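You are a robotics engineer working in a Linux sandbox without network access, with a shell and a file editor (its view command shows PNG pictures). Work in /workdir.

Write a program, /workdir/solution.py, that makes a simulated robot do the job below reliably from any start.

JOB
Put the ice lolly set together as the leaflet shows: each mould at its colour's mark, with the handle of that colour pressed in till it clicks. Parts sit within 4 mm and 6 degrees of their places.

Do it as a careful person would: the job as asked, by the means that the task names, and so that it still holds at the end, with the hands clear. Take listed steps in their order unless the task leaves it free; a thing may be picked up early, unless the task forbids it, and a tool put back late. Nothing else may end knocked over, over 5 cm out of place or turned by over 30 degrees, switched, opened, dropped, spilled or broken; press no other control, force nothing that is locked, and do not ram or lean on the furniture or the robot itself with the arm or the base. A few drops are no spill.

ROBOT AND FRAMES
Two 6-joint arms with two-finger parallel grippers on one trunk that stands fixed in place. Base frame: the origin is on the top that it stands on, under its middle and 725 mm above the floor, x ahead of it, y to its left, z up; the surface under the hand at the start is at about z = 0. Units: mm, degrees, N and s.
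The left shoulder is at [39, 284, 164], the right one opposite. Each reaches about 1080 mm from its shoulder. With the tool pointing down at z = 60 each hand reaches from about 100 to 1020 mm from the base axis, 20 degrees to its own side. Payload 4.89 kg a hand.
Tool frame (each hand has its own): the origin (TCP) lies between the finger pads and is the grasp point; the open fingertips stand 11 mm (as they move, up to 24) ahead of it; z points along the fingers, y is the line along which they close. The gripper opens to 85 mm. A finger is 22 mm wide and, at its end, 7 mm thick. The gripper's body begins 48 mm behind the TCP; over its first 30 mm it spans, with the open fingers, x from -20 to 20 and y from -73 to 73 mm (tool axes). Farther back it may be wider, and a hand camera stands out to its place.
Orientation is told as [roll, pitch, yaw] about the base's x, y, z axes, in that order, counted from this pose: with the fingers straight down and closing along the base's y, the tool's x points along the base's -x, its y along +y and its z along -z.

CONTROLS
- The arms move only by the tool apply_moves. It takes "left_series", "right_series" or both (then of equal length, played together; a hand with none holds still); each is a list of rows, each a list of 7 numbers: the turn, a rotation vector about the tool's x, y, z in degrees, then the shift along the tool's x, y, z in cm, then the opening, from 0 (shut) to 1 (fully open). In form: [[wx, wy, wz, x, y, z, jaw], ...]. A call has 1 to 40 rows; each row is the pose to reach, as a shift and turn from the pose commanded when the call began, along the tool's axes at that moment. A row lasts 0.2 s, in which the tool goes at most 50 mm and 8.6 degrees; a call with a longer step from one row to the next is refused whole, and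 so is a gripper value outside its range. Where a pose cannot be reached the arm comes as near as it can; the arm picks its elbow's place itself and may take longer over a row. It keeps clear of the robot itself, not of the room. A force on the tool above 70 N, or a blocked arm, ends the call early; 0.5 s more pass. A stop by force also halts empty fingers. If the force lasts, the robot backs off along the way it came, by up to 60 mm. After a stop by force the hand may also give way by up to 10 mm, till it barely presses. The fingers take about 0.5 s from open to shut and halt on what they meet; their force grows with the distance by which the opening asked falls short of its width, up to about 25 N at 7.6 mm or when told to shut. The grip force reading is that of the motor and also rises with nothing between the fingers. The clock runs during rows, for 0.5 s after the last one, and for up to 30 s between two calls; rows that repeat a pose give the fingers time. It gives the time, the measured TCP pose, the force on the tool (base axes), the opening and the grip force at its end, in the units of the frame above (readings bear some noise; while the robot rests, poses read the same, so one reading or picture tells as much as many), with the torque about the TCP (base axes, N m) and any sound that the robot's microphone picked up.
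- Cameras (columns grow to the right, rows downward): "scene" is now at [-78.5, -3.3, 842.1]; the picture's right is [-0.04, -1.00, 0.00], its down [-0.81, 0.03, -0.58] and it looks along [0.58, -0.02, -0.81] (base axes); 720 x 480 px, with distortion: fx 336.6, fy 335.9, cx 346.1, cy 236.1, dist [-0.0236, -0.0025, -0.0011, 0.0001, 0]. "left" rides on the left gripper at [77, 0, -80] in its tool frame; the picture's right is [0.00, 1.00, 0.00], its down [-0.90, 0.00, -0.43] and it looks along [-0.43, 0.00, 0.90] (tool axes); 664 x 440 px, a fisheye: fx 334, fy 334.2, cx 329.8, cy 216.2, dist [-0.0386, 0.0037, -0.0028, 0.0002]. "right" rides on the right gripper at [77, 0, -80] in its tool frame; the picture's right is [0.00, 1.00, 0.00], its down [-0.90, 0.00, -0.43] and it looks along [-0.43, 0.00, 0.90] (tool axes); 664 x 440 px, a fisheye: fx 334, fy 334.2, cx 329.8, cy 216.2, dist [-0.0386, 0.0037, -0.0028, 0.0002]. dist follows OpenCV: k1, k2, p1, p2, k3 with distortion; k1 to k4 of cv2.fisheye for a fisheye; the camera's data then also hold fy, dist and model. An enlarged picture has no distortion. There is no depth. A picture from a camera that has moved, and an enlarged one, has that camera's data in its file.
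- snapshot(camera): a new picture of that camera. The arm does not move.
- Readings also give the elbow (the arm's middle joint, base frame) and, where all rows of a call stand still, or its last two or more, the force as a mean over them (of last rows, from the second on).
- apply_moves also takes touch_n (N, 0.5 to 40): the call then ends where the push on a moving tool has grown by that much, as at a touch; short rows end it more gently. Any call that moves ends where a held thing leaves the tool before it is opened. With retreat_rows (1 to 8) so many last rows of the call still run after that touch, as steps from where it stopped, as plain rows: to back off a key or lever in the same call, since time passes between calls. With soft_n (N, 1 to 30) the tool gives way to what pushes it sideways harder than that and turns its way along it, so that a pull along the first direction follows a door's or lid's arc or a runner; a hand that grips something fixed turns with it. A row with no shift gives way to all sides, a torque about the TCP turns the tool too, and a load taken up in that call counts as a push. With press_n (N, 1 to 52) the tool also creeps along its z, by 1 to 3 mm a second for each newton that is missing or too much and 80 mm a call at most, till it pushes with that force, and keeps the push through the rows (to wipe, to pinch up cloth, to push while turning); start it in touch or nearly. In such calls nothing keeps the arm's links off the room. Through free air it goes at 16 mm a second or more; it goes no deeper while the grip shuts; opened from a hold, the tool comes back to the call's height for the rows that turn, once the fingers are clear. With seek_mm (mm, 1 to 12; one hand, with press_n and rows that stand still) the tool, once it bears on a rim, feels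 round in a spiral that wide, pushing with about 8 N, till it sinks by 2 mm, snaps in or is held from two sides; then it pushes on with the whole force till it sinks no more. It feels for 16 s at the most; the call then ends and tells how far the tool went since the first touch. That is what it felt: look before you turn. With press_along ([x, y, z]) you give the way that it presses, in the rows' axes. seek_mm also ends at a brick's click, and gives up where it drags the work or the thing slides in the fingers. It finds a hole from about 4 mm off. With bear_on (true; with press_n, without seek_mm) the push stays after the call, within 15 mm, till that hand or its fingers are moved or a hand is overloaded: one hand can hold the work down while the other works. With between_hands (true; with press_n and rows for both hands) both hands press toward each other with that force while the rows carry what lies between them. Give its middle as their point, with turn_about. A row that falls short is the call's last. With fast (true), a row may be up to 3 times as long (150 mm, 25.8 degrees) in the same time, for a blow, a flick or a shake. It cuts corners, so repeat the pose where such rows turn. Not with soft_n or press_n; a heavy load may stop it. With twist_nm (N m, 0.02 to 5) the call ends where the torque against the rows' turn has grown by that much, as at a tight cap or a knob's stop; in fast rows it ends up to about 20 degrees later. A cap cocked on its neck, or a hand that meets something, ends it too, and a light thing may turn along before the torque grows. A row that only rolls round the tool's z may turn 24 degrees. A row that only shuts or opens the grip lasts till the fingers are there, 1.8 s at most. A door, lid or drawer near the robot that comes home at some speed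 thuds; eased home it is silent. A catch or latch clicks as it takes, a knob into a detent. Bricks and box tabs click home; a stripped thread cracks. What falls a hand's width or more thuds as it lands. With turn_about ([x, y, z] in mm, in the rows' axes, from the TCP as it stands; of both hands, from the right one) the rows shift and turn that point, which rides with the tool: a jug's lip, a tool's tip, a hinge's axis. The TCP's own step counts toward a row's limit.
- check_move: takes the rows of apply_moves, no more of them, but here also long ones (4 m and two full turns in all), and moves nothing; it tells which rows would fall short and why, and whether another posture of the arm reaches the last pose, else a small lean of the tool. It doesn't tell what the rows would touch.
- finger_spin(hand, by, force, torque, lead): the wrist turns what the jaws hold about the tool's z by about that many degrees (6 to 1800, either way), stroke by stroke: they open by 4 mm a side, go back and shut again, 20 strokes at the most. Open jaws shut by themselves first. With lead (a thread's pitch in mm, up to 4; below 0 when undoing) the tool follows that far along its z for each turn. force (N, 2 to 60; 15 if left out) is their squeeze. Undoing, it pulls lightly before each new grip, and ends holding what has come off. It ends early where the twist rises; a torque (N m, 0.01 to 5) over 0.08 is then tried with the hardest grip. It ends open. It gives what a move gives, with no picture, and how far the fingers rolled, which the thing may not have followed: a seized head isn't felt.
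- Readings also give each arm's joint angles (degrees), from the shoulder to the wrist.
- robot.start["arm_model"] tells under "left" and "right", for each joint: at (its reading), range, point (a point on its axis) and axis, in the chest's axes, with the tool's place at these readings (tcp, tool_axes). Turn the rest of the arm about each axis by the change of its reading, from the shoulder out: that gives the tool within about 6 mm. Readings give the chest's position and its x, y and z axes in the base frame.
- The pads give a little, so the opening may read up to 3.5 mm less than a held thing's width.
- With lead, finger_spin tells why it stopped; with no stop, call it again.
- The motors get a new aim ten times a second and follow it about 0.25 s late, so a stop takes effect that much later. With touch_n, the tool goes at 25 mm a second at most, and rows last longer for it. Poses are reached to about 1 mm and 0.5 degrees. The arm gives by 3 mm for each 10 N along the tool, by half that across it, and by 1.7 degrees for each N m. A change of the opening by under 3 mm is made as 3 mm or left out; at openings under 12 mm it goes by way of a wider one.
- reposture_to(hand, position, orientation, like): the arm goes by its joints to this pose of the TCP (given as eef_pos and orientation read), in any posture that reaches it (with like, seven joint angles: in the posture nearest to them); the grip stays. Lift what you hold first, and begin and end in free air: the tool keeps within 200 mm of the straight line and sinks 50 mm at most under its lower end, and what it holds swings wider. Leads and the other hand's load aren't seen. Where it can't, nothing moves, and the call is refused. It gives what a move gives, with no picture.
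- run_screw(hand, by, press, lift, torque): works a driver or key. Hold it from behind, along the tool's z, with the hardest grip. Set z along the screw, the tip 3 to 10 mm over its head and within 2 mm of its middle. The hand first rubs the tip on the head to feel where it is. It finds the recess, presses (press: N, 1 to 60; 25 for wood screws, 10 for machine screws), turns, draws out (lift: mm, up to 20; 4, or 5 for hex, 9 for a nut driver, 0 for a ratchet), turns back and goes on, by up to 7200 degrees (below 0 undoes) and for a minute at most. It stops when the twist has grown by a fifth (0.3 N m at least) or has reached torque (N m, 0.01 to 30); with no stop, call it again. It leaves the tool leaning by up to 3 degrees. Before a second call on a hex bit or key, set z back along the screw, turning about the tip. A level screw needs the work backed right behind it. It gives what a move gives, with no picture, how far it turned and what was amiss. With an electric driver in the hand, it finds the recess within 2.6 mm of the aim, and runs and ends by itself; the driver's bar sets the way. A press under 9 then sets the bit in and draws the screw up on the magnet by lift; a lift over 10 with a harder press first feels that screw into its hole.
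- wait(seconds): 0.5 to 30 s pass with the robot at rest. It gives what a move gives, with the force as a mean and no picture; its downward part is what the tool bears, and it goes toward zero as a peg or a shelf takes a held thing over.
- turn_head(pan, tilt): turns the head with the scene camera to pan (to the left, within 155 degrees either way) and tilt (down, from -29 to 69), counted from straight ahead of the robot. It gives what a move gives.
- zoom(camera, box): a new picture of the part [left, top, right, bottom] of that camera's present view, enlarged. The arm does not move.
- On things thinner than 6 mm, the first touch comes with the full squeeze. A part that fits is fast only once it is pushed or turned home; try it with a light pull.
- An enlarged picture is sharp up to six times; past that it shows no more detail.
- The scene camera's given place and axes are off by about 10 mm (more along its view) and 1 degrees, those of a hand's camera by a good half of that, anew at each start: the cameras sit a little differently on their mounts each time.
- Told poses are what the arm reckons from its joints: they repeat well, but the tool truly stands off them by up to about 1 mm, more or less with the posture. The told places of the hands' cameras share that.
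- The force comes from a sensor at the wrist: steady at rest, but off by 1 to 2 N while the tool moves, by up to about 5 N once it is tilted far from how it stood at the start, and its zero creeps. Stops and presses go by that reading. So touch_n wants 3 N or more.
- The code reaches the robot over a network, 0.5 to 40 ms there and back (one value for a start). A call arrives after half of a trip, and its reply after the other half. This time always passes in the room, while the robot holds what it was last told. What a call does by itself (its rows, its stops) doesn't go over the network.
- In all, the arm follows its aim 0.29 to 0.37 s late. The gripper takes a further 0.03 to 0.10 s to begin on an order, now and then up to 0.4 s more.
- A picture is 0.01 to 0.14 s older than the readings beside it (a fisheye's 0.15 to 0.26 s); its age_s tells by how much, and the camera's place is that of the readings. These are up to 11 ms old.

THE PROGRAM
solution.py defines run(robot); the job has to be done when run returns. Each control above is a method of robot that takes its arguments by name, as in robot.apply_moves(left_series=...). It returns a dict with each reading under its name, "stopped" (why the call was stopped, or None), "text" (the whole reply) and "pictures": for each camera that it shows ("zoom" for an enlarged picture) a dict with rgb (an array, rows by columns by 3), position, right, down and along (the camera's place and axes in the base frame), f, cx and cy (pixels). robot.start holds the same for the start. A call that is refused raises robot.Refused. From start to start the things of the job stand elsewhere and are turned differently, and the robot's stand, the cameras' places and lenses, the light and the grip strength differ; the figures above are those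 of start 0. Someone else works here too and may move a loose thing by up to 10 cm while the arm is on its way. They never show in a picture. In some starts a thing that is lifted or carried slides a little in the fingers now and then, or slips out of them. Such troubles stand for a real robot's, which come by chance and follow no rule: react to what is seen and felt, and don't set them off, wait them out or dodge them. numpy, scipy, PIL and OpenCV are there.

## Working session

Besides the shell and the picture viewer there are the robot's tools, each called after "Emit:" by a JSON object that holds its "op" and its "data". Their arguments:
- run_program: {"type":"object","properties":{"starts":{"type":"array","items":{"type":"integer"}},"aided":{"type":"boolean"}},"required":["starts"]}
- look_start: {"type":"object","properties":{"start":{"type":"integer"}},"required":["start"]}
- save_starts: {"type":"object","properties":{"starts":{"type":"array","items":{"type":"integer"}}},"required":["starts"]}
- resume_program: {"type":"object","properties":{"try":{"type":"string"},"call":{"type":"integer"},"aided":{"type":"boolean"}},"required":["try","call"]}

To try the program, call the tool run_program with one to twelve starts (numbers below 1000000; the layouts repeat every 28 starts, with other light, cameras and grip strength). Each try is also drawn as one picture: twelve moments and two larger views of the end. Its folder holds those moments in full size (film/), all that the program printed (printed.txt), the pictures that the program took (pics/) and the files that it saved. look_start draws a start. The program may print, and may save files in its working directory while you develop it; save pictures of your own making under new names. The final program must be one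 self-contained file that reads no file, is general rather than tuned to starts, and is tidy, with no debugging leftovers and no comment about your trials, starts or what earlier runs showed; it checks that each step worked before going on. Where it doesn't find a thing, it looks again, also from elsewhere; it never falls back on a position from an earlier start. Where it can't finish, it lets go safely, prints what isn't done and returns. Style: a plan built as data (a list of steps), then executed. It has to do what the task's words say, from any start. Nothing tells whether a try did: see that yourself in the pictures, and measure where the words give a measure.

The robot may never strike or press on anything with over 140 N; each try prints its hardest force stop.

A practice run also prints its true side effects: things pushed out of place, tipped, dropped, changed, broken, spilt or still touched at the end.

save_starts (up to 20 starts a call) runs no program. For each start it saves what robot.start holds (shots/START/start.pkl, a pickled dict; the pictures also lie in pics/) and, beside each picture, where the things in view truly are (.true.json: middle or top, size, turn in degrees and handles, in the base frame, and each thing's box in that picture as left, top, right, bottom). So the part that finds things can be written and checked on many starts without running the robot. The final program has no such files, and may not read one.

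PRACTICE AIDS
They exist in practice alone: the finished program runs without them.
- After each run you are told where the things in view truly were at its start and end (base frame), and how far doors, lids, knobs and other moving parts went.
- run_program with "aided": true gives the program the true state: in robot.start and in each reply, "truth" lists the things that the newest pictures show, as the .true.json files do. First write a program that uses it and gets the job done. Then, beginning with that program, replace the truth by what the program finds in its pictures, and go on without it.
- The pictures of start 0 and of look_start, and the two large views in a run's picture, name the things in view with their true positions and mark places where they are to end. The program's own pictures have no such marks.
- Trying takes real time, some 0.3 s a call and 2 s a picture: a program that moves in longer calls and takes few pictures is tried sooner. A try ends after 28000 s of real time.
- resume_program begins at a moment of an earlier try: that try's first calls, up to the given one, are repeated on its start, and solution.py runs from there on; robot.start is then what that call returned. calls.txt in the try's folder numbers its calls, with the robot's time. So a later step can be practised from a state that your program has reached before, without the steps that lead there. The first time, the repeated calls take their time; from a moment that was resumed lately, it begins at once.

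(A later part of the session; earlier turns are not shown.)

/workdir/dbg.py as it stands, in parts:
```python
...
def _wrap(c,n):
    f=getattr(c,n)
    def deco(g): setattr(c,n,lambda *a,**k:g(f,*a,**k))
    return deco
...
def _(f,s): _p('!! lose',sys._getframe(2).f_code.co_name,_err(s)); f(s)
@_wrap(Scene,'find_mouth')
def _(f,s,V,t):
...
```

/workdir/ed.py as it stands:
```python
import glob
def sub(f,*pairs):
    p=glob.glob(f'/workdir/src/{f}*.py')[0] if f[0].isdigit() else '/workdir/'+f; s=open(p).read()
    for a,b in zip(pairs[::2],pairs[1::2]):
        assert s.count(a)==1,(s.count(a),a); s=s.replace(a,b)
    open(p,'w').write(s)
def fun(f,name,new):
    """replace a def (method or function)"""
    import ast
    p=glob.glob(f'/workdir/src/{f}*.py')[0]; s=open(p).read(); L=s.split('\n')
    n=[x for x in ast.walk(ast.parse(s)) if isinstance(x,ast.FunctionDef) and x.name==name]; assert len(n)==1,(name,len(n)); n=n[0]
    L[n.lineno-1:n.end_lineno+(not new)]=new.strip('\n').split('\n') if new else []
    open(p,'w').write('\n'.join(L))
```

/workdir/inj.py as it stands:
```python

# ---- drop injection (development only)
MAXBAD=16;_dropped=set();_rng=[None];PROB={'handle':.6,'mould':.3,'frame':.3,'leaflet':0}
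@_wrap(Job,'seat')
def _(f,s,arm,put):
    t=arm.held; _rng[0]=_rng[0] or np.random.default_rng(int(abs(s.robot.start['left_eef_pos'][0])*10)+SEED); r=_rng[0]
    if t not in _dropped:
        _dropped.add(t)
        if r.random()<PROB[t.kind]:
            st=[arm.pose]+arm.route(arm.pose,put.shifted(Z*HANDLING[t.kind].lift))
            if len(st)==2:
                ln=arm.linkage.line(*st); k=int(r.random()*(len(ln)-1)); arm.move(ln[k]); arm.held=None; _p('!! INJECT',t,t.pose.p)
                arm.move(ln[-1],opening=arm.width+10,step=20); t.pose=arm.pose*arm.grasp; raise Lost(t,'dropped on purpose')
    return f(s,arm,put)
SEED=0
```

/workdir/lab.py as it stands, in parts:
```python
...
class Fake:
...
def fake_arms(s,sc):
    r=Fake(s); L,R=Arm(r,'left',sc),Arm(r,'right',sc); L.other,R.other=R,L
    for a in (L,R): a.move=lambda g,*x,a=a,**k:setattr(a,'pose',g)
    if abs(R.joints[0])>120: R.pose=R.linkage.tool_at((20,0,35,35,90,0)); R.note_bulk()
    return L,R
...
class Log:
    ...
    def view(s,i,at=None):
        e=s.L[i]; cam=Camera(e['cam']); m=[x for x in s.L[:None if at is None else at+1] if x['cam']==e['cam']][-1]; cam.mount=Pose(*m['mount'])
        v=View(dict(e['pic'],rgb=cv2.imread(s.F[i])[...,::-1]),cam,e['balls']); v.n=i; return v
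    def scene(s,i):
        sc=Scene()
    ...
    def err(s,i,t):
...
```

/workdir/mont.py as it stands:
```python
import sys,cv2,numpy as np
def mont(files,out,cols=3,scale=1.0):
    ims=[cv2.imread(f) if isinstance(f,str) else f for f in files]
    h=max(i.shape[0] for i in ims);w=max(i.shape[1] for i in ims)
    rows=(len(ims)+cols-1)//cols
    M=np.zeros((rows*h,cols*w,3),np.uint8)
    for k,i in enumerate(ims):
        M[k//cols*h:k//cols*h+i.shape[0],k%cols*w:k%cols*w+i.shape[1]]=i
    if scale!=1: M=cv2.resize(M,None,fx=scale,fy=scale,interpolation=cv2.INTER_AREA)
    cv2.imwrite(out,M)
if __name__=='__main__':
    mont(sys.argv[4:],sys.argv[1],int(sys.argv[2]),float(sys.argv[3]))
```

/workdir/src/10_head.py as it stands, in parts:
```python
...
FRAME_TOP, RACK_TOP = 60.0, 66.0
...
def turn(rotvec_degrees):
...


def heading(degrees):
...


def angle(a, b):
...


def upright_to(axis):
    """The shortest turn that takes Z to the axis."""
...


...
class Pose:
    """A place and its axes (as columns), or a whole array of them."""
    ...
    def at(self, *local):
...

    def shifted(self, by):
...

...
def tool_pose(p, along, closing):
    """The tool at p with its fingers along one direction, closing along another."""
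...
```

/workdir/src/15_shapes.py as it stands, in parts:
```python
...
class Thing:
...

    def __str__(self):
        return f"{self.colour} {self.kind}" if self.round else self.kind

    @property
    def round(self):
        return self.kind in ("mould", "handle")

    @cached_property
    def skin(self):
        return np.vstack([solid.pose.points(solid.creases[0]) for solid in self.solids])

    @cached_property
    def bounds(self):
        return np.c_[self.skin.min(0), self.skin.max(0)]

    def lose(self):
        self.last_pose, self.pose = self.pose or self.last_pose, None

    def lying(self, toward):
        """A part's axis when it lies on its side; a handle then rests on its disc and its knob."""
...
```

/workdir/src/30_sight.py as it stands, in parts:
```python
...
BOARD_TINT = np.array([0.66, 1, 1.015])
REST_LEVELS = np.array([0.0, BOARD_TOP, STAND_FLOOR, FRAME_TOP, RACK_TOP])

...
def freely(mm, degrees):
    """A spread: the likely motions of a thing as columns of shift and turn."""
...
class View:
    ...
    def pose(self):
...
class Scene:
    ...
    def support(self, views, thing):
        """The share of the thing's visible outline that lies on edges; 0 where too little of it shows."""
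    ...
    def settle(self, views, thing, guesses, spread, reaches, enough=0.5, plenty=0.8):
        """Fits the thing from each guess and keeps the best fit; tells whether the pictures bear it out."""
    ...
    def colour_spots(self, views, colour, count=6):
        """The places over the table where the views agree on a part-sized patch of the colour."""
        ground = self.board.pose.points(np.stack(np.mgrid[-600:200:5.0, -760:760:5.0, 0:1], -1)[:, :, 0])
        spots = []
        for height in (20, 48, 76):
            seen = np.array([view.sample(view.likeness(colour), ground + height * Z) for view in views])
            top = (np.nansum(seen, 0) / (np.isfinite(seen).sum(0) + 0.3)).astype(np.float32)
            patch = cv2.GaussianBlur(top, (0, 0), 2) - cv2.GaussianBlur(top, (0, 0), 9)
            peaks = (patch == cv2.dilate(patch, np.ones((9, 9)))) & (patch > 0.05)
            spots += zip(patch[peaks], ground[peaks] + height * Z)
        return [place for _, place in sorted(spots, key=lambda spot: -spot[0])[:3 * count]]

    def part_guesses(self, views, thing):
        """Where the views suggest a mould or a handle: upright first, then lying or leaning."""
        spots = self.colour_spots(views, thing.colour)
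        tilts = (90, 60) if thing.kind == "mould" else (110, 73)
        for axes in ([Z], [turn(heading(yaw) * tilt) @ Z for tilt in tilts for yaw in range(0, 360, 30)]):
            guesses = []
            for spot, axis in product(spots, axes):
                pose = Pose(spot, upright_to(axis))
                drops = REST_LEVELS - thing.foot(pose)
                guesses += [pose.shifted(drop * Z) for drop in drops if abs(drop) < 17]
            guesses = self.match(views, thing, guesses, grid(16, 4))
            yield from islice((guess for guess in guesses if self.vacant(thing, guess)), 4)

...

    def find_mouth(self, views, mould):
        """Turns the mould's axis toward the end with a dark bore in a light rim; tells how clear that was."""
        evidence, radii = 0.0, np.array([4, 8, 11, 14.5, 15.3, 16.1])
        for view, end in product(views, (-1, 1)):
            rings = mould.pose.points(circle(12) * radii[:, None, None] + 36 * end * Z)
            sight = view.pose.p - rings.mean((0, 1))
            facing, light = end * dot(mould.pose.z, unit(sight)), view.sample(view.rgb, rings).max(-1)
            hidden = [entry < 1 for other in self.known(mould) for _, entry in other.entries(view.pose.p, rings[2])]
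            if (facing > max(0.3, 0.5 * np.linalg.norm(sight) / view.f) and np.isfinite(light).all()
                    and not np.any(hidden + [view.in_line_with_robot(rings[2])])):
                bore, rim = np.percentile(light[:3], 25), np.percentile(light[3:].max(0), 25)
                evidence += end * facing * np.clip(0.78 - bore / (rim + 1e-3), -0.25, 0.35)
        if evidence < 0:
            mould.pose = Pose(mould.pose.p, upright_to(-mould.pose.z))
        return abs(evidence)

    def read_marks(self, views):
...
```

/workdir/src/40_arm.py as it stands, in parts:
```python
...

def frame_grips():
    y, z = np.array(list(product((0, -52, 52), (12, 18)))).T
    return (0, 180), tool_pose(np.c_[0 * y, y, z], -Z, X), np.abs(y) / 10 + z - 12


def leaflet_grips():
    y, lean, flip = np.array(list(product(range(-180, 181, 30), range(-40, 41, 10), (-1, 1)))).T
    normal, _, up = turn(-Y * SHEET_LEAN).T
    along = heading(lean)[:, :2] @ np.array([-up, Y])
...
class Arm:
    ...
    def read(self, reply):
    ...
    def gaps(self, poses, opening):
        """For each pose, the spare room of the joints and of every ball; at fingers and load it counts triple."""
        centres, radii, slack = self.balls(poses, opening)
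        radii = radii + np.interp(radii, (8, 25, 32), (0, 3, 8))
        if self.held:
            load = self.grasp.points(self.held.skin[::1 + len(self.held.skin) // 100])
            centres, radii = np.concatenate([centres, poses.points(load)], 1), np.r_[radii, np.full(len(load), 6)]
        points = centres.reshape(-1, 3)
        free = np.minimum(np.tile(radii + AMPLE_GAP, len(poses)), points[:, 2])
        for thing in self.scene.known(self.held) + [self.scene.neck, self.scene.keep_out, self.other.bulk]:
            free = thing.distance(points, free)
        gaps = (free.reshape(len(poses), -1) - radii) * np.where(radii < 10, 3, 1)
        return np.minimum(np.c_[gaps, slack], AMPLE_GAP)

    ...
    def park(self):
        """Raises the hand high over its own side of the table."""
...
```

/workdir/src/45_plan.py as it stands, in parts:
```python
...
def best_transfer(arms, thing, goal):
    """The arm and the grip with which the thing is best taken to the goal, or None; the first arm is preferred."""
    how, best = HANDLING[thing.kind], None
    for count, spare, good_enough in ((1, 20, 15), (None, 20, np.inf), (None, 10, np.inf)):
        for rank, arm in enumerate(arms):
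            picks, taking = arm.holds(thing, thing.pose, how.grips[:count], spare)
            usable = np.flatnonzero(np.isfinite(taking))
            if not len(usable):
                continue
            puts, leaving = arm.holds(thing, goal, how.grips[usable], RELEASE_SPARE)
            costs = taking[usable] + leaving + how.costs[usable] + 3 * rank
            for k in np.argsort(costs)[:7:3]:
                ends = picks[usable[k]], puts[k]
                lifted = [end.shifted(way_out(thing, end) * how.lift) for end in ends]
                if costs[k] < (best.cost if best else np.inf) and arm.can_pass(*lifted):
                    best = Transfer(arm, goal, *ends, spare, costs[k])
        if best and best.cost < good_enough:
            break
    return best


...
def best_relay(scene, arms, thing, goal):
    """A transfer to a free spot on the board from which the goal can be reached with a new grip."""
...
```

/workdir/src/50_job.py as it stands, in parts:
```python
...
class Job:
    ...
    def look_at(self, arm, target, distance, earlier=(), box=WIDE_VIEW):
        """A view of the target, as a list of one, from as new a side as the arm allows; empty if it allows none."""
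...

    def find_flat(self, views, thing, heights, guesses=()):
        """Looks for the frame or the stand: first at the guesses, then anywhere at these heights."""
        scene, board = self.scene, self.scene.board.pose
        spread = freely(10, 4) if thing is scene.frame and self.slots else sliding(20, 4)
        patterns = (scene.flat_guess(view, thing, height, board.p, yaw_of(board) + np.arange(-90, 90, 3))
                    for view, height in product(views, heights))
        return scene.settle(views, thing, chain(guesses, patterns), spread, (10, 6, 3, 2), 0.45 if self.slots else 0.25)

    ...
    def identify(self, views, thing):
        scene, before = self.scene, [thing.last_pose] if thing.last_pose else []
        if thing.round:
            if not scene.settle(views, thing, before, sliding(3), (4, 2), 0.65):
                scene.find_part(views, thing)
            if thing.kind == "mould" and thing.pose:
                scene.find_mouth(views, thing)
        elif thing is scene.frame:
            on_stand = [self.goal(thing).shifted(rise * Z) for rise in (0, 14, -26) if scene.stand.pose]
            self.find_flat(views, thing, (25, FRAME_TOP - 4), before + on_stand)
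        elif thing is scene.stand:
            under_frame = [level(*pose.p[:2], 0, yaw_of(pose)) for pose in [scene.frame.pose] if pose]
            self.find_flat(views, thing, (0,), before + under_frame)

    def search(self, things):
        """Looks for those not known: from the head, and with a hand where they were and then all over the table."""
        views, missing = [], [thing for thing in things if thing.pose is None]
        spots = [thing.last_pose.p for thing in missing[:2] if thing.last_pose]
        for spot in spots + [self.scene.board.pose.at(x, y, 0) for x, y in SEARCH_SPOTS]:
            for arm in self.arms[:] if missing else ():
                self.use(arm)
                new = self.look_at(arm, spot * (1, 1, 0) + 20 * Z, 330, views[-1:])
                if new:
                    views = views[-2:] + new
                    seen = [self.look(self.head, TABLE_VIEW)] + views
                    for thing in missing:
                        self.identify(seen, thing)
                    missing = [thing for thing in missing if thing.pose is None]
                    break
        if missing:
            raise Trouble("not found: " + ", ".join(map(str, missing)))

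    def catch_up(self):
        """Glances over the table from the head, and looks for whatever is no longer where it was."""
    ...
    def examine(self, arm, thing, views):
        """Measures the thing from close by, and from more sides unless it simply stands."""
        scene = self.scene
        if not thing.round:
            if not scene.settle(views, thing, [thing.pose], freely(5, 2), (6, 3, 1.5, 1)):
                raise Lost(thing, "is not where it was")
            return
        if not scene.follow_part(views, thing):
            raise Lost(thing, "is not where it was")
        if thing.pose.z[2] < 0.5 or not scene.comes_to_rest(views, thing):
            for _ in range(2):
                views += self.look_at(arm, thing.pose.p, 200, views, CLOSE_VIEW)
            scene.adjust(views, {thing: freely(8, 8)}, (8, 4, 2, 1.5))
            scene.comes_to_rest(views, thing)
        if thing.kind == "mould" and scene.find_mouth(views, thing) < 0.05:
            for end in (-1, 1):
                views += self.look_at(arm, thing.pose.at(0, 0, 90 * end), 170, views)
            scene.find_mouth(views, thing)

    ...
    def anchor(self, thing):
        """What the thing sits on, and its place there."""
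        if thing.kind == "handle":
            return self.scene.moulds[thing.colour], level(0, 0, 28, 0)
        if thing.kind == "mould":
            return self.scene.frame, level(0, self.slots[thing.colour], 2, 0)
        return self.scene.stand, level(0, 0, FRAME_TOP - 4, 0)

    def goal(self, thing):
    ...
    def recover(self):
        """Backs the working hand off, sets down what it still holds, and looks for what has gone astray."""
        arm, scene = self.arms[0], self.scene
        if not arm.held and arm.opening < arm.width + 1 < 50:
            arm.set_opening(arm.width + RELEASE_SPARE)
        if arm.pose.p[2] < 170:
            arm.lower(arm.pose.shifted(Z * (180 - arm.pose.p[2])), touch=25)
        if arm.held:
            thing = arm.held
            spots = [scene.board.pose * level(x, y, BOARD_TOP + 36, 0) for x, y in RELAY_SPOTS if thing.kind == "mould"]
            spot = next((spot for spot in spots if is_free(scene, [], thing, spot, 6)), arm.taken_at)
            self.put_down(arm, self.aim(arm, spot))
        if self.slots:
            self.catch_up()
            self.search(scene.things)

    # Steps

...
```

View /workdir/m.png

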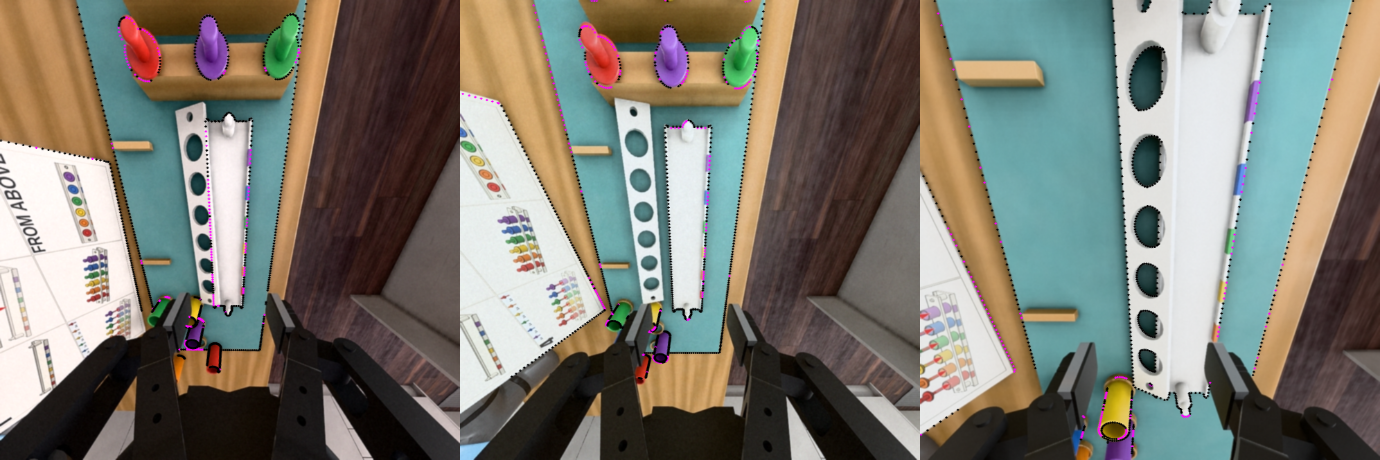

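```bash
cd /workdir && cat > e1.py <<'EOF'
from ed import *
fun('40','frame_grips','''
def frame_grips():
    y, z, roll = np.array(list(product((0, -52, 52), (12, 18, 21, 23), (0, -8, 8, -16, 16, -24, 24)))).T
    across = heading(roll)[:, [0, 2, 1]]
    along = np.cross(Y, across)
    grips = tool_pose(y[:, None] * Y - (z - 25 * np.abs(across[:, 2]))[:, None] * along, along, across)
    return (0, 180), grips, np.abs(y) / 10 + z - 12 + np.abs(roll) / 3
''')
sub('15','''    def lose(self):''','''    @cached_property
    def coarse_skin(self):
        return self.skin[np.unique(np.round(self.skin / 9), axis=0, return_index=True)[1]]

    def lose(self):''')
sub('40','self.held.skin[::1 + len(self.held.skin) // 100]','self.held.coarse_skin')
sub('50','''    def find_flat(self, views, thing, heights, guesses=()):
        """Looks for the frame or the stand: first at the guesses, then anywhere at these heights."""''','''    def find_flat(self, views, thing, heights, guesses=()):
        """Looks for the frame or the stand anywhere at these heights, and then at the guesses."""''','chain(guesses, patterns)','chain(patterns, guesses)','(0, 14, -26)','(0, 14)',
'''            if thing.kind == "mould" and thing.pose:
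                scene.find_mouth(views, thing)
''','''            if thing.pose:
                scene.tell_ends(views, thing)
''','''        if thing.kind == "mould" and scene.find_mouth(views, thing) < 0.05:
            for end in (-1, 1):
                views += self.look_at(arm, thing.pose.at(0, 0, 90 * end), 170, views)
            scene.find_mouth(views, thing)''','''        if not scene.tell_ends(views, thing):
            for end in (-1, 1):
                views += self.look_at(arm, thing.pose.at(0, 0, 90 * end), 170, views)
            scene.tell_ends(views, thing)''','''        if thing.kind == "mould":
            scene.find_mouth(views, thing)
''','''        if thing.kind == "mould":
            scene.tell_ends(views, thing)
''','''        if missing:
            raise''','''        if missing:
            for thing in missing:
                thing.last_pose = None
            raise''','''            self.search(scene.things)

''','''            self.search([thing for thing in scene.things if thing.last_pose])

''')
sub('30','''    def find_mouth(self, views, mould):
        """Turns the mould's axis toward the end with a dark bore in a light rim; tells how clear that was."""''','''    def tell_ends(self, views, part):
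        """Turns the part end for end if the views say so; tells whether they are clear about it."""
        reverse = Pose(part.pose.at(0, 0, 20 * (part.kind == "handle")), upright_to(-part.pose.z))
        if part.kind == "handle":
            enough = self.support(views, part) + 0.08
            self.settle(views, part, [reverse] * (enough < 0.9), freely(5, 5), (6, 3, 1.5), enough)
            return self.support(views, part) > 0.65
        evidence = self.mouth_evidence(views, part)
        part.pose = reverse if evidence < 0 else part.pose
        return abs(evidence) > 0.08

    def mouth_evidence(self, views, mould):
        """How clearly the end that the mould's axis points to, and not the other, shows a dark bore in a light rim."""''','''        if evidence < 0:
            mould.pose = Pose(mould.pose.p, upright_to(-mould.pose.z))
        return abs(evidence)
''','''        return evidence
''','[reverse] * (enough < 0.9)','[reverse] if enough < 0.9 else []','(20, 48, 76)','(20, 48, 76, 104)','STAND_FLOOR, FRAME_TOP, RACK_TOP]','STAND_FLOOR, 46, FRAME_TOP, RACK_TOP, 94]','count=6','count=20','[:3 * count]','[:count]',
'''        tilts = (90, 60) if thing.kind == "mould" else (110, 73)
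        for axes in ([Z], [turn(heading(yaw) * tilt) @ Z for tilt in tilts for yaw in range(0, 360, 30)]):
''','''        for tilts in ((0,), (90, 60), (30,)) if thing.kind == "mould" else ((0,), (110, 73), (35, 150)):
            axes = [turn(heading(yaw) * tilt) @ Z for tilt in tilts for yaw in range(0, 360, 30 if tilt else 360)]
''','''[pose.shifted(drop * Z) for drop in drops if abs(drop) < 17]''','''[pose.shifted(drop * Z) for drop in drops if abs(drop) < 16]''')
sub('dbg.py',"_wrap(Scene,'find_mouth')","_wrap(Scene,'mouth_evidence')")
EOF
python e1.py; cat > t12.py <<'EOF'
exec(open('/workdir/lab.py').read())
def f(x): return f'{x.arm.side[0].upper()}{angle(x.pick.z,-Z):.0f}>{angle(x.put.z,-Z):.0f}/{x.cost:.0f}' if x else 'XXX'
for n,name,vs in eval(sys.argv[1]):
    g=Log('021_start%d'%n); sc=g.scene(vs[0]); J=Job(Fake(n)); J.scene=sc; J.slots={1:1}; t=sc.by[name]; t.lose(); t0=time.time(); V=[g.view(i) for i in vs]; t.last_pose=None
    J.identify(V,t); o=f'{n} {vs} {g.err(vs[0],t)} {t.pose and round(sc.support(V,t),2)} {time.time()-t0:.0f}s'
    if t.pose:
        L,R=fake_arms(n,sc); R.park(); x=best_transfer([L,R],t,J.goal(t)); o+=' '+f(x)+('' if x or not t.round else ' relay '+f(best_relay(sc,[L,R],t,J.goal(t))))
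    print(o,flush=True)
EOF
python t12.py "[(11,'frame',(11,10)),(12,'frame',(12,11)),(16,'frame',(12,11)),(18,'yellow handle',(128,127)),(18,'blue handle',(217,216)),(18,'blue handle',(240,239))]" > o1.txt & python t12.py "[(7,'green handle',(126,125)),(7,'green handle',(128,125,127)),(7,'purple handle',(168,167)),(7,'purple handle',(170,167,169)),(7,'purple handle',(334,333))]"; wait; cat o1.txt
```

```text
7 (126, 125) green handle: err None tilt None/37 None 6s
7 (128, 125, 127) green handle: err None tilt None/37 None 13s
7 (168, 167) purple handle: err None tilt None/153 None 4s
7 (170, 167, 169) purple handle: err None tilt None/153 None 10s
7 (334, 333) purple handle: err None tilt None/180 None 6s
11 (11, 10) frame: err [ 0.1  0.6 -0.1] tilt 23/22 0.98 1s L23>0/13
12 (12, 11) frame: err [ 0.1  1.  -0. ] tilt 18/18 0.99 1s L10>8/17
16 (12, 11) frame: err [ 0.   0.2 -0.7] tilt 30/29 0.99 1s L22>8/18
18 (128, 127) yellow handle: err [-0.1  1.   1.8] tilt 0/0 0.97 0s L0>0/6
18 (217, 216) blue handle: err [0.1 2.4 0.3] tilt 1/1 1.0 0s L1>0/6
18 (240, 239) blue handle: err [-0.4  1.5 -0.1] tilt 2/1 0.96 0s L2>0/6
```

```bash
cd /workdir && cat build.sh && wc -l src/*.py && ./build.sh d && wc -l solution.py && ls runs 2>/dev/null | tail -5; ls
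```

```text
#!/bin/bash
cd /workdir; cat src/*.py > solution.py; [ -n "$1" ] && cat dbg.py >> solution.py; [ "$1" = i ] && cat inj.py >> solution.py; python -m py_compile solution.py && wc -l solution.py
  127 src/10_head.py
  213 src/15_shapes.py
   96 src/20_kin.py
  336 src/30_sight.py
  269 src/40_arm.py
   87 src/45_plan.py
  470 src/50_job.py
 1598 total
1668 solution.py
1668 solution.py
021_start12
021_start16
021_start18
021_start20
021_start7
__pycache__
a.txt
b.txt
base.py
build.sh
cal0.npy
col.py
col2.py
dbg.py
door.py
e1.py
ed.py
exp_arm.py
inj.py
kin.py
kin2.py
lab.py
leaf.png
lg.sh
m.png
m1.png
m2.png
meas.py
meas2.py
meas3.py
mont.py
mouth.pkl
o1.txt
o2.txt
pics
runs
see.py
shots
show.sh
sm.sh
solution.py
src
start0
t1.py
t10.py
t11.py
t12.py
t13.py
t14.py
t15.py
t16.py
t17.py
t2.py
t3.py
t4.py
t5.py
t6.py
t7.py
t8.py
t9.py
tr.py
worst.pkl
```

```bash
cd /workdir && cat src/10_head.py src/15_shapes.py src/20_kin.py
```

```text
"""Puts the ice lolly set together: frame on the stand, moulds at their marks, handles clicked in."""
import re
from contextlib import contextmanager, suppress
from dataclasses import dataclass, replace
from functools import cached_property, partial
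from itertools import chain, islice, product

import cv2
import numpy as np
from scipy.linalg import block_diag
from scipy.ndimage import minimum_filter1d
from scipy.optimize import linear_sum_assignment
from scipy.spatial.transform import Rotation

X, Y, Z = np.eye(3)
COLOURS = ("red", "orange", "yellow", "green", "blue", "purple")

# Sizes of the set in mm; heights count from the table.
BOARD_TOP = 12.0
STAND_FLOOR, STAND_RIM, POST_TOP, PIN_TOP = 22.0, 30.0, 52.0, 66.0
FRAME_TOP, RACK_TOP = 60.0, 66.0
RIM_OFFSET, PIN_OFFSET = 34.0, 168.0
SLOTS = 52.0 * (np.arange(6) - 2.5)
SHEET_HEIGHT, SHEET_FOOT, SHEET_LEAN = 303.0, 96.5, 30.0


class Trouble(Exception):
    """A step did not come out as it should; it may be tried again."""


class NoRoom(Trouble):
    """An arm has no free way to where it should go; it has not moved."""


class Lost(Trouble):
    """A thing is not where it was taken to be, and has to be looked for."""

    def __init__(self, thing, how):
        super().__init__(f"the {thing} {how}")
        thing.lose()


def unit(v):
    return v / np.maximum(np.linalg.norm(v, axis=-1, keepdims=True), 1e-9)


def dot(a, b):
    return np.sum(a * b, axis=-1)


def turn(rotvec_degrees):
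    return Rotation.from_rotvec(rotvec_degrees, degrees=True).as_matrix()


def heading(degrees):
    a = np.radians(degrees)
    return np.stack([np.cos(a), np.sin(a), 0 * a], -1)


def angle(a, b):
    return np.degrees(np.arccos(np.clip(dot(unit(a), unit(b)), -1, 1)))


def upright_to(axis):
    """The shortest turn that takes Z to the axis."""
    pivot = np.cross(Z, axis)
    return turn((unit(pivot) if np.linalg.norm(pivot) > 1e-6 else X) * angle(Z, axis))


@dataclass
class Pose:
    """A place and its axes (as columns), or a whole array of them."""
    p: np.ndarray
    R: np.ndarray

    def __mul__(self, other):
        return Pose(self.p + (self.R @ other.p[..., None])[..., 0], self.R @ other.R)

    def __getitem__(self, index):
        return Pose(self.p[index], self.R[index])

    def __len__(self):
        return len(self.p)

    @property
    def z(self):
        return self.R[..., 2]

    def inverse(self):
        back = np.swapaxes(self.R, -1, -2)
        return Pose(-(back @ self.p[..., None])[..., 0], back)

    def points(self, local):
        return np.asarray(local, float) @ np.swapaxes(self.R, -1, -2) + self.p[..., None, :]

    def local(self, points):
        return (points - self.p) @ self.R

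    def at(self, *local):
        return self.p + self.R @ np.array(local, float)

    def shifted(self, by):
        p = self.p + by
        return Pose(p, np.broadcast_to(self.R, p.shape + (3,)))

    def nudged(self, step):
        return Pose(self.p + step[:3], turn(step[3:6]) @ self.R)


def stack(poses):
    return Pose(np.concatenate([q.p.reshape(-1, 3) for q in poses]),
                np.concatenate([q.R.reshape(-1, 3, 3) for q in poses]))


def level(x, y, z, yaw):
    return Pose(np.array([x, y, z], float), turn(Z * yaw))


def yaw_of(pose):
    return np.degrees(np.arctan2(pose.R[1, 0], pose.R[0, 0]))


def tool_pose(p, along, closing):
    """The tool at p with its fingers along one direction, closing along another."""
    p, z, y = np.broadcast_arrays(p, unit(along), closing)
    y = unit(y - dot(y, z)[..., None] * z)
    return Pose(np.array(p, float), np.stack([np.cross(y, z), y, z], -1))


# ---------------------------------------------------------------- the things' shapes

class Block:
    """A box, perhaps with upright round holes (y, radius) along its middle."""

    def __init__(self, colour, centre, half, holes=(), R=np.eye(3)):
        self.colour, self.holes = colour, holes
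        self.pose, self.half = Pose(np.array(centre, float), R), np.array(half, float)
        self.creases = [np.concatenate(part) for part in zip(*(np.broadcast_arrays(*c) for c in self.sample()))]

    def sample(self):
        """Points along the creases, each with the normals of the two faces that meet there."""
        for i, a, b in product(range(3), (-1, 1), (-1, 1)):
            along, first, second = np.roll(np.eye(3), -i, 0)
            count = int(np.ceil(self.half[i] / 3))
            steps = ((np.arange(count) + 0.5) * 2 / count - 1)[:, None]
            yield (steps * along + a * first + b * second) * self.half, a * first, b * second
        for (y, radius), end in product(self.holes, (-1, 1)):
            yield circle(radius) * radius + y * Y + end * self.half[2] * Z, -circle(radius), end * Z

    def excess(self, q):
        return np.abs(q) - self.half

    def distance(self, points):
        excess = self.excess(self.pose.local(points))
        return np.linalg.norm(np.maximum(excess, 0), axis=-1) + np.minimum(excess.max(-1), 0)

    def span(self, eye, rays):
        ends = (np.array([-self.half, self.half])[:, None] - eye) / rays
        return ends.min(0).max(-1), ends.max(0).min(-1)

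    def entry(self, eye, targets):
        """At which fraction of the way to each target the line of sight enters; infinite if it passes."""
        eye = self.pose.local(eye)
        rays = self.pose.local(targets) - eye + 1e-9
        near, far = self.span(eye, rays)
        hit = (near < far) & (near > 0)
        for y, radius in self.holes:
            hit &= np.any([np.hypot(*(eye + t[:, None] * rays - y * Y).T[:2]) > radius for t in (near, far)], 0)
        return np.where(hit, near, np.inf)

    def contour(self, eye):
        """Points of the outline as seen from the eye, with the way that leads out of it."""
        points, first, second = self.creases
        sight = points - eye
        out = unit(np.cross(np.cross(first, second), sight))
        grazed = dot(first, sight) * dot(second, sight) < 0
        return points[grazed], (out * np.sign(dot(out, first + second))[:, None])[grazed]


class Rod(Block):
    """An upright cylinder."""

    def __init__(self, colour, radius, foot, top, x=0.0, y=0.0):
        super().__init__(colour, (x, y, (foot + top) / 2), (radius, radius, (top - foot) / 2))

    def sample(self):
        for end in (-1, 1):
            yield (circle(self.half[0]) + end * Z) * self.half, circle(self.half[0]), end * Z

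    def excess(self, q):
        return np.stack([np.hypot(q[..., 0], q[..., 1]), np.abs(q[..., 2])], -1) - self.half[1:]

    def span(self, eye, rays):
        near, far = super().span(eye, rays)
        a, b, c = dot(rays[:, :2], rays[:, :2]), rays[:, :2] @ eye[:2], eye[:2] @ eye[:2] - self.half[0] ** 2
        root = np.sqrt(np.maximum(b * b - a * c, 0))
        return np.maximum(near, (-b - root) / a), np.minimum(far, (-b + root) / a)

    def contour(self, eye):
        points, out = super().contour(eye)
        radius, half, away = self.half[0], self.half[2], np.hypot(*eye[:2])
        if away < 1.3 * radius or half < 4:
            return points, out
        sides = heading(np.degrees(np.arctan2(eye[1], eye[0]) + np.arccos(radius / away) * np.array([-1, 1])))
        heights = np.linspace(-half, half, int(half * away / np.linalg.norm(eye)) + 2)[1:-1]
        flanks = (radius * sides[:, None] + heights[:, None] * Z).reshape(-1, 3)
        return np.vstack([points, flanks]), np.vstack([out, np.repeat(sides, len(heights), 0)])


def circle(radius):
    return heading(np.linspace(0, 360, int(2.5 * radius), endpoint=False))


@dataclass(eq=False)
class Thing:
    """A rigid thing; its pose is None as long as it is not known."""
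    kind: str
    colour: str
    solids: list
    pose: Pose = None
    last_pose: Pose = None
    margin: float = 0.0
    clicked: bool = False

    def __str__(self):
        return f"{self.colour} {self.kind}" if self.round else self.kind

    @property
    def round(self):
        return self.kind in ("mould", "handle")

    @cached_property
    def skin(self):
        return np.vstack([solid.pose.points(solid.creases[0]) for solid in self.solids])

    @cached_property
    def bounds(self):
        return np.c_[self.skin.min(0), self.skin.max(0)]

    @cached_property
    def coarse_skin(self):
        return self.skin[np.unique(np.round(self.skin / 9), axis=0, return_index=True)[1]]

    def lose(self):
        self.last_pose, self.pose = self.pose or self.last_pose, None

    def lying(self, toward):
        """A part's axis when it lies on its side; a handle then rests on its disc and its knob."""
        return unit(unit(toward * (1, 1, 0) + 1e-6) - 0.38 * Z * (self.kind == "handle"))

    def foot(self, pose):
        return pose.points(self.skin)[:, 2].min()

    def distance(self, points, limit):
        """The distance to each point, as far as it is under that point's limit."""
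        local, result = self.pose.local(points), limit + self.margin
        near = np.arange(len(points))
        for axis, (low, high) in enumerate(self.bounds):
            near = near[np.maximum(low - local[near, axis], local[near, axis] - high) < result[near]]
        for solid in self.solids if len(near) else ():
            result[near] = np.minimum(result[near], solid.distance(local[near]))
        return result - self.margin

    def entries(self, eye, targets):
        eye, targets = self.pose.local(eye), self.pose.local(targets)
        return [(solid.colour, solid.entry(eye, targets)) for solid in self.solids]

    def plan_view(self, local):
        """Where the thing shows its own colour from straight above."""
        entries = np.array([solid.entry(1e4 * Z, local.reshape(-1, 3)) for solid in self.solids])
        own = np.array([solid.colour == self.colour for solid in self.solids])
        return (np.isfinite(entries.min(0)) & own[entries.argmin(0)]).reshape(local.shape[:-1])

    def outline(self, pose, eye):
        """Points, outward ways and colours of the borders that the thing shows to the eye."""
        eye = pose.local(eye)
        contours = [(solid, *solid.contour(solid.pose.local(eye))) for solid in self.solids]
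        points = np.vstack([solid.pose.points(points) for solid, points, _ in contours])
        out = np.vstack([out @ solid.pose.R.T for solid, _, out in contours])
        colours = np.concatenate([[solid.colour] * len(out) for solid, _, out in contours])
        shown = colours != "other"
        for solid in self.solids:
            entry = solid.entry(eye, points + 0.3 * out)
            shown &= (entry > 0.99) & ((colours != solid.colour) | np.isinf(entry))
        return pose.points(points[shown]), out[shown] @ pose.R.T, colours[shown]


def new_board():
    """x points away from the robot; the handles' racks are toward +y."""
    solids = [Block("teal", (0, 0, BOARD_TOP / 2), (150, 340, BOARD_TOP / 2))]
    solids += [Block("other", (30, y, 39), (100, 13, 27)) for y in (235, 300)]
    solids += [Block("other", (-110, y, 19), (30, 6, 7)) for y in (-44, 164)]
    solids += [Rod("other", 23, BOARD_TOP, 24, x, y) for x in (-35, -110) for y in (-160, -230, -300)]
    return Thing("board", "teal", solids)


def new_keep_out():
    """The room behind the table's right end, where a door stands open, in the board's axes."""
    return Thing("keep-out", "other", [Block("other", (-750, -780, 450), (95, 400, 450))])


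def new_stand():
    solids = [Block("white", (0, 0, STAND_FLOOR - 3.5), (36, 179, 3.5))]
    for side in (-1, 1):
        solids += [Block("white", (side * RIM_OFFSET, 0, STAND_RIM - 4), (2, 179.5, 4)),
                   Rod("white", 9, STAND_FLOOR, POST_TOP, y=side * PIN_OFFSET),
                   Rod("white", 5, POST_TOP, PIN_TOP, y=side * PIN_OFFSET)]
    return Thing("stand", "white", solids)


def new_frame():
    holes = [(y, 18.5) for y in SLOTS] + [(y, 5.75) for y in (-PIN_OFFSET, PIN_OFFSET)]
    return Thing("frame", "white", [Block("white", (0, 0, 0), (25, 180, 4), holes)])


def new_mould(colour):
    """A tube with a chamfered foot and a dark mouth."""
    return Thing("mould", colour, [Rod(colour, 17.4, -34, 35.5), Rod(colour, 15.5, -36, -34), Rod("dark", 14.2, 35.5, 35.6)])


def new_handle(colour):
    """From the tip up: stick, plug, disc, neck and knob."""
    parts = (4.5, -42, 2), (13.6, 2, 8), (19.3, 8, 12), (7.5, 12, 42), (9, 35.5, 40)
    return Thing("handle", colour, [Rod(colour, *part) for part in parts])


def new_leaflet():
    """A sheet that faces +x and leans back on two ribs over a base plate."""
    up = turn(-Y * SHEET_LEAN)
    solids = [Block("white", SHEET_FOOT * X + up @ Z * SHEET_HEIGHT / 2, (1.5, 210, SHEET_HEIGHT / 2), R=up),
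              Block("white", (0, 0, 2), (SHEET_FOOT, 210, 2))]
    solids += [Block("other", (-40, y, 104), (20, 3, 104), R=turn(15 * Y)) for y in (-132, 132)]
    return Thing("leaflet", "white", solids)


def new_neck():
    """The robot's own pole with its bracket and head."""
    solids = [Rod("other", 52, 0, 30), Rod("other", 30, 0, 400), Block("other", (20, 0, 175), (45, 28, 25)),
              Rod("other", 70, 400, 750, x=-50), Rod("other", 100, 750, 950, x=-100)]
    return Thing("neck", "other", solids, level(0, 0, 0, 0))


# ---------------------------------------------------------------- the arm's shape

UPPER_ARM, FOREARM, WRIST_SIDE, WRIST_LINK, HAND_LENGTH = 425.0, 392.0, 134.0, 100.0, 242.0
JOINT_RANGE = np.array([[-100, 140], [-80, 100], [14, 156], [-55, 260], [30, 150], [-168, 168]])


def hand_balls(opening):
    """Balls (x, y, z, radius) in the tool frame that cover the gripper and its camera."""
    half, tip = opening / 2, 24 - 13 * (max(opening - 30, 0) / 75) ** 2
    balls = [(0, 0, z, 41) for z in (-95, -125, -155, -185)]
    balls += [(82, 0, -92, 25), (55, 0, -105, 14), (-45, 0, -92, 24), (-45, 0, -112, 24)]
    for s in (-1, 1):
        for x in (-6.5, 6.5):
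            balls += [(x, s * (half + 3.5), tip - 4.5, 5)]
            balls += [(x * 0.7, s * (half + 7), tip - back, 7.5) for back in (13, 23, 33)]
        balls += [(0, s * (half + 19), tip - 48, 16), (0, s * (half / 2 + 35), -50, 19),
                  (0, s * (half / 3 + 45), -72, 20), (0, s * 20, -66, 24)]
    return np.array(balls, float)


class Linkage:
    """One arm in its working posture: shoulder inward, elbow up."""

    def __init__(self, base):
        self.base = np.array(base, float)
        self.side = np.sign(self.base[1])

    def wrist_axes(self, p, z):
        reach = p - HAND_LENGTH * z - self.base
        radius = np.hypot(reach[..., 0], reach[..., 1])
        swing = np.degrees(np.arctan2(reach[..., 1], reach[..., 0])
                           + self.side * np.arcsin(WRIST_SIDE / np.maximum(radius, WRIST_SIDE)))
        link = unit(np.cross(z, heading(swing + 90)))
        return swing, radius, link, np.cross(link, z)

    def roll(self, pose):
        _, _, link, across = self.wrist_axes(pose.p, pose.z)
        return np.degrees(np.arctan2(-dot(pose.R[..., 0], across), -dot(pose.R[..., 0], link)))

    def rolled(self, p, z, roll):
        _, _, link, across = self.wrist_axes(p, z)
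        a = np.radians(roll)[..., None]
        return tool_pose(p, z, np.cos(a) * across - np.sin(a) * link)

    def line(self, a, b, step=12.0, twist=4.0):
        """Poses from a to b: a straight line that keeps the wrist within its stops."""
        rolls = self.roll(a), self.roll(b)

        def blend(t):
            p, z = (u + t[:, None] * (v - u) for u, v in ((a.p, b.p), (a.z, b.z)))
            return self.rolled(p, unit(z), rolls[0] + t * (rolls[1] - rolls[0]))

        t = np.linspace(0, 1, 41)
        R = blend(t).R
        turns = np.degrees(Rotation.from_matrix(np.swapaxes(R[:-1], 1, 2) @ R[1:]).magnitude())
        effort = np.r_[0, np.cumsum(np.maximum(turns / twist, np.linalg.norm(b.p - a.p) / 40 / step) + 1e-6)]
        return blend(np.interp(np.linspace(0, effort[-1], int(np.ceil(effort[-1])) + 1)[1:], effort, t))

    def solve(self, pose):
        """Joint angles, the room left to their limits, and the links as (end, end, radius)."""
        swing, radius, link, _ = self.wrist_axes(pose.p, pose.z)
        out, inward = heading(swing), heading(swing - 90 * self.side)
        centre = pose.p - HAND_LENGTH * pose.z
        wrist = centre - WRIST_LINK * link
        far, high = dot(wrist - self.base, out), wrist[..., 2] - self.base[2]
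        bend = np.arccos(np.clip((far ** 2 + high ** 2 - UPPER_ARM ** 2 - FOREARM ** 2)
                                 / (2 * UPPER_ARM * FOREARM), -1, 1))
        lean = np.arctan2(far, high) - np.arctan2(FOREARM * np.sin(bend), UPPER_ARM + FOREARM * np.cos(bend))
        elbow = self.base + UPPER_ARM * (np.sin(lean)[..., None] * out + np.cos(lean)[..., None] * Z)
        pitch = lean + bend + np.arctan2(link[..., 2], dot(link, out))
        joints = np.stack([-self.side * swing, *np.degrees([lean, bend, pitch]),
                           angle(pose.z, inward), self.roll(pose)], -1)
        slack = np.minimum(joints - JOINT_RANGE[:, 0], JOINT_RANGE[:, 1] - joints).min(-1)
        shoulder = self.base + 140 * inward
        edge = 43 * (inward + np.cos(lean)[..., None] * out - np.sin(lean)[..., None] * Z)
        links = [(shoulder, elbow + 140 * inward, 57), (shoulder + edge, elbow + 140 * inward + edge, 25),
                 (shoulder - 80 * inward, shoulder, 68),
                 (elbow + 148 * inward, elbow + 15 * inward, 66), (elbow + 7 * inward, wrist - 127 * inward, 44),
                 (wrist - 135 * inward, wrist, 48), (wrist - 20 * link, centre, 46),
                 (centre - 20 * pose.z, centre + 40 * pose.z, 45)]
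        return joints, np.minimum(slack, (radius - WRIST_SIDE - 25) / 2), links

    def tool_at(self, joints):
        """The tool's pose at these joint angles, with the last but one at a right angle."""
        swing, lean, bend, pitch, _, roll = joints
        out, inward = heading(-self.side * swing), heading(-self.side * (swing + 90))

        def leaning(degrees):
            return np.sin(np.radians(degrees)) * out + np.cos(np.radians(degrees)) * Z

        link, z = leaning(90 + lean + bend - pitch), leaning(180 + lean + bend - pitch)
        p = (self.base + UPPER_ARM * leaning(lean) + FOREARM * leaning(lean + bend)
             + WRIST_SIDE * inward + WRIST_LINK * link + HAND_LENGTH * z)
        return tool_pose(p, z, turn(-z * roll) @ np.cross(link, z))
```

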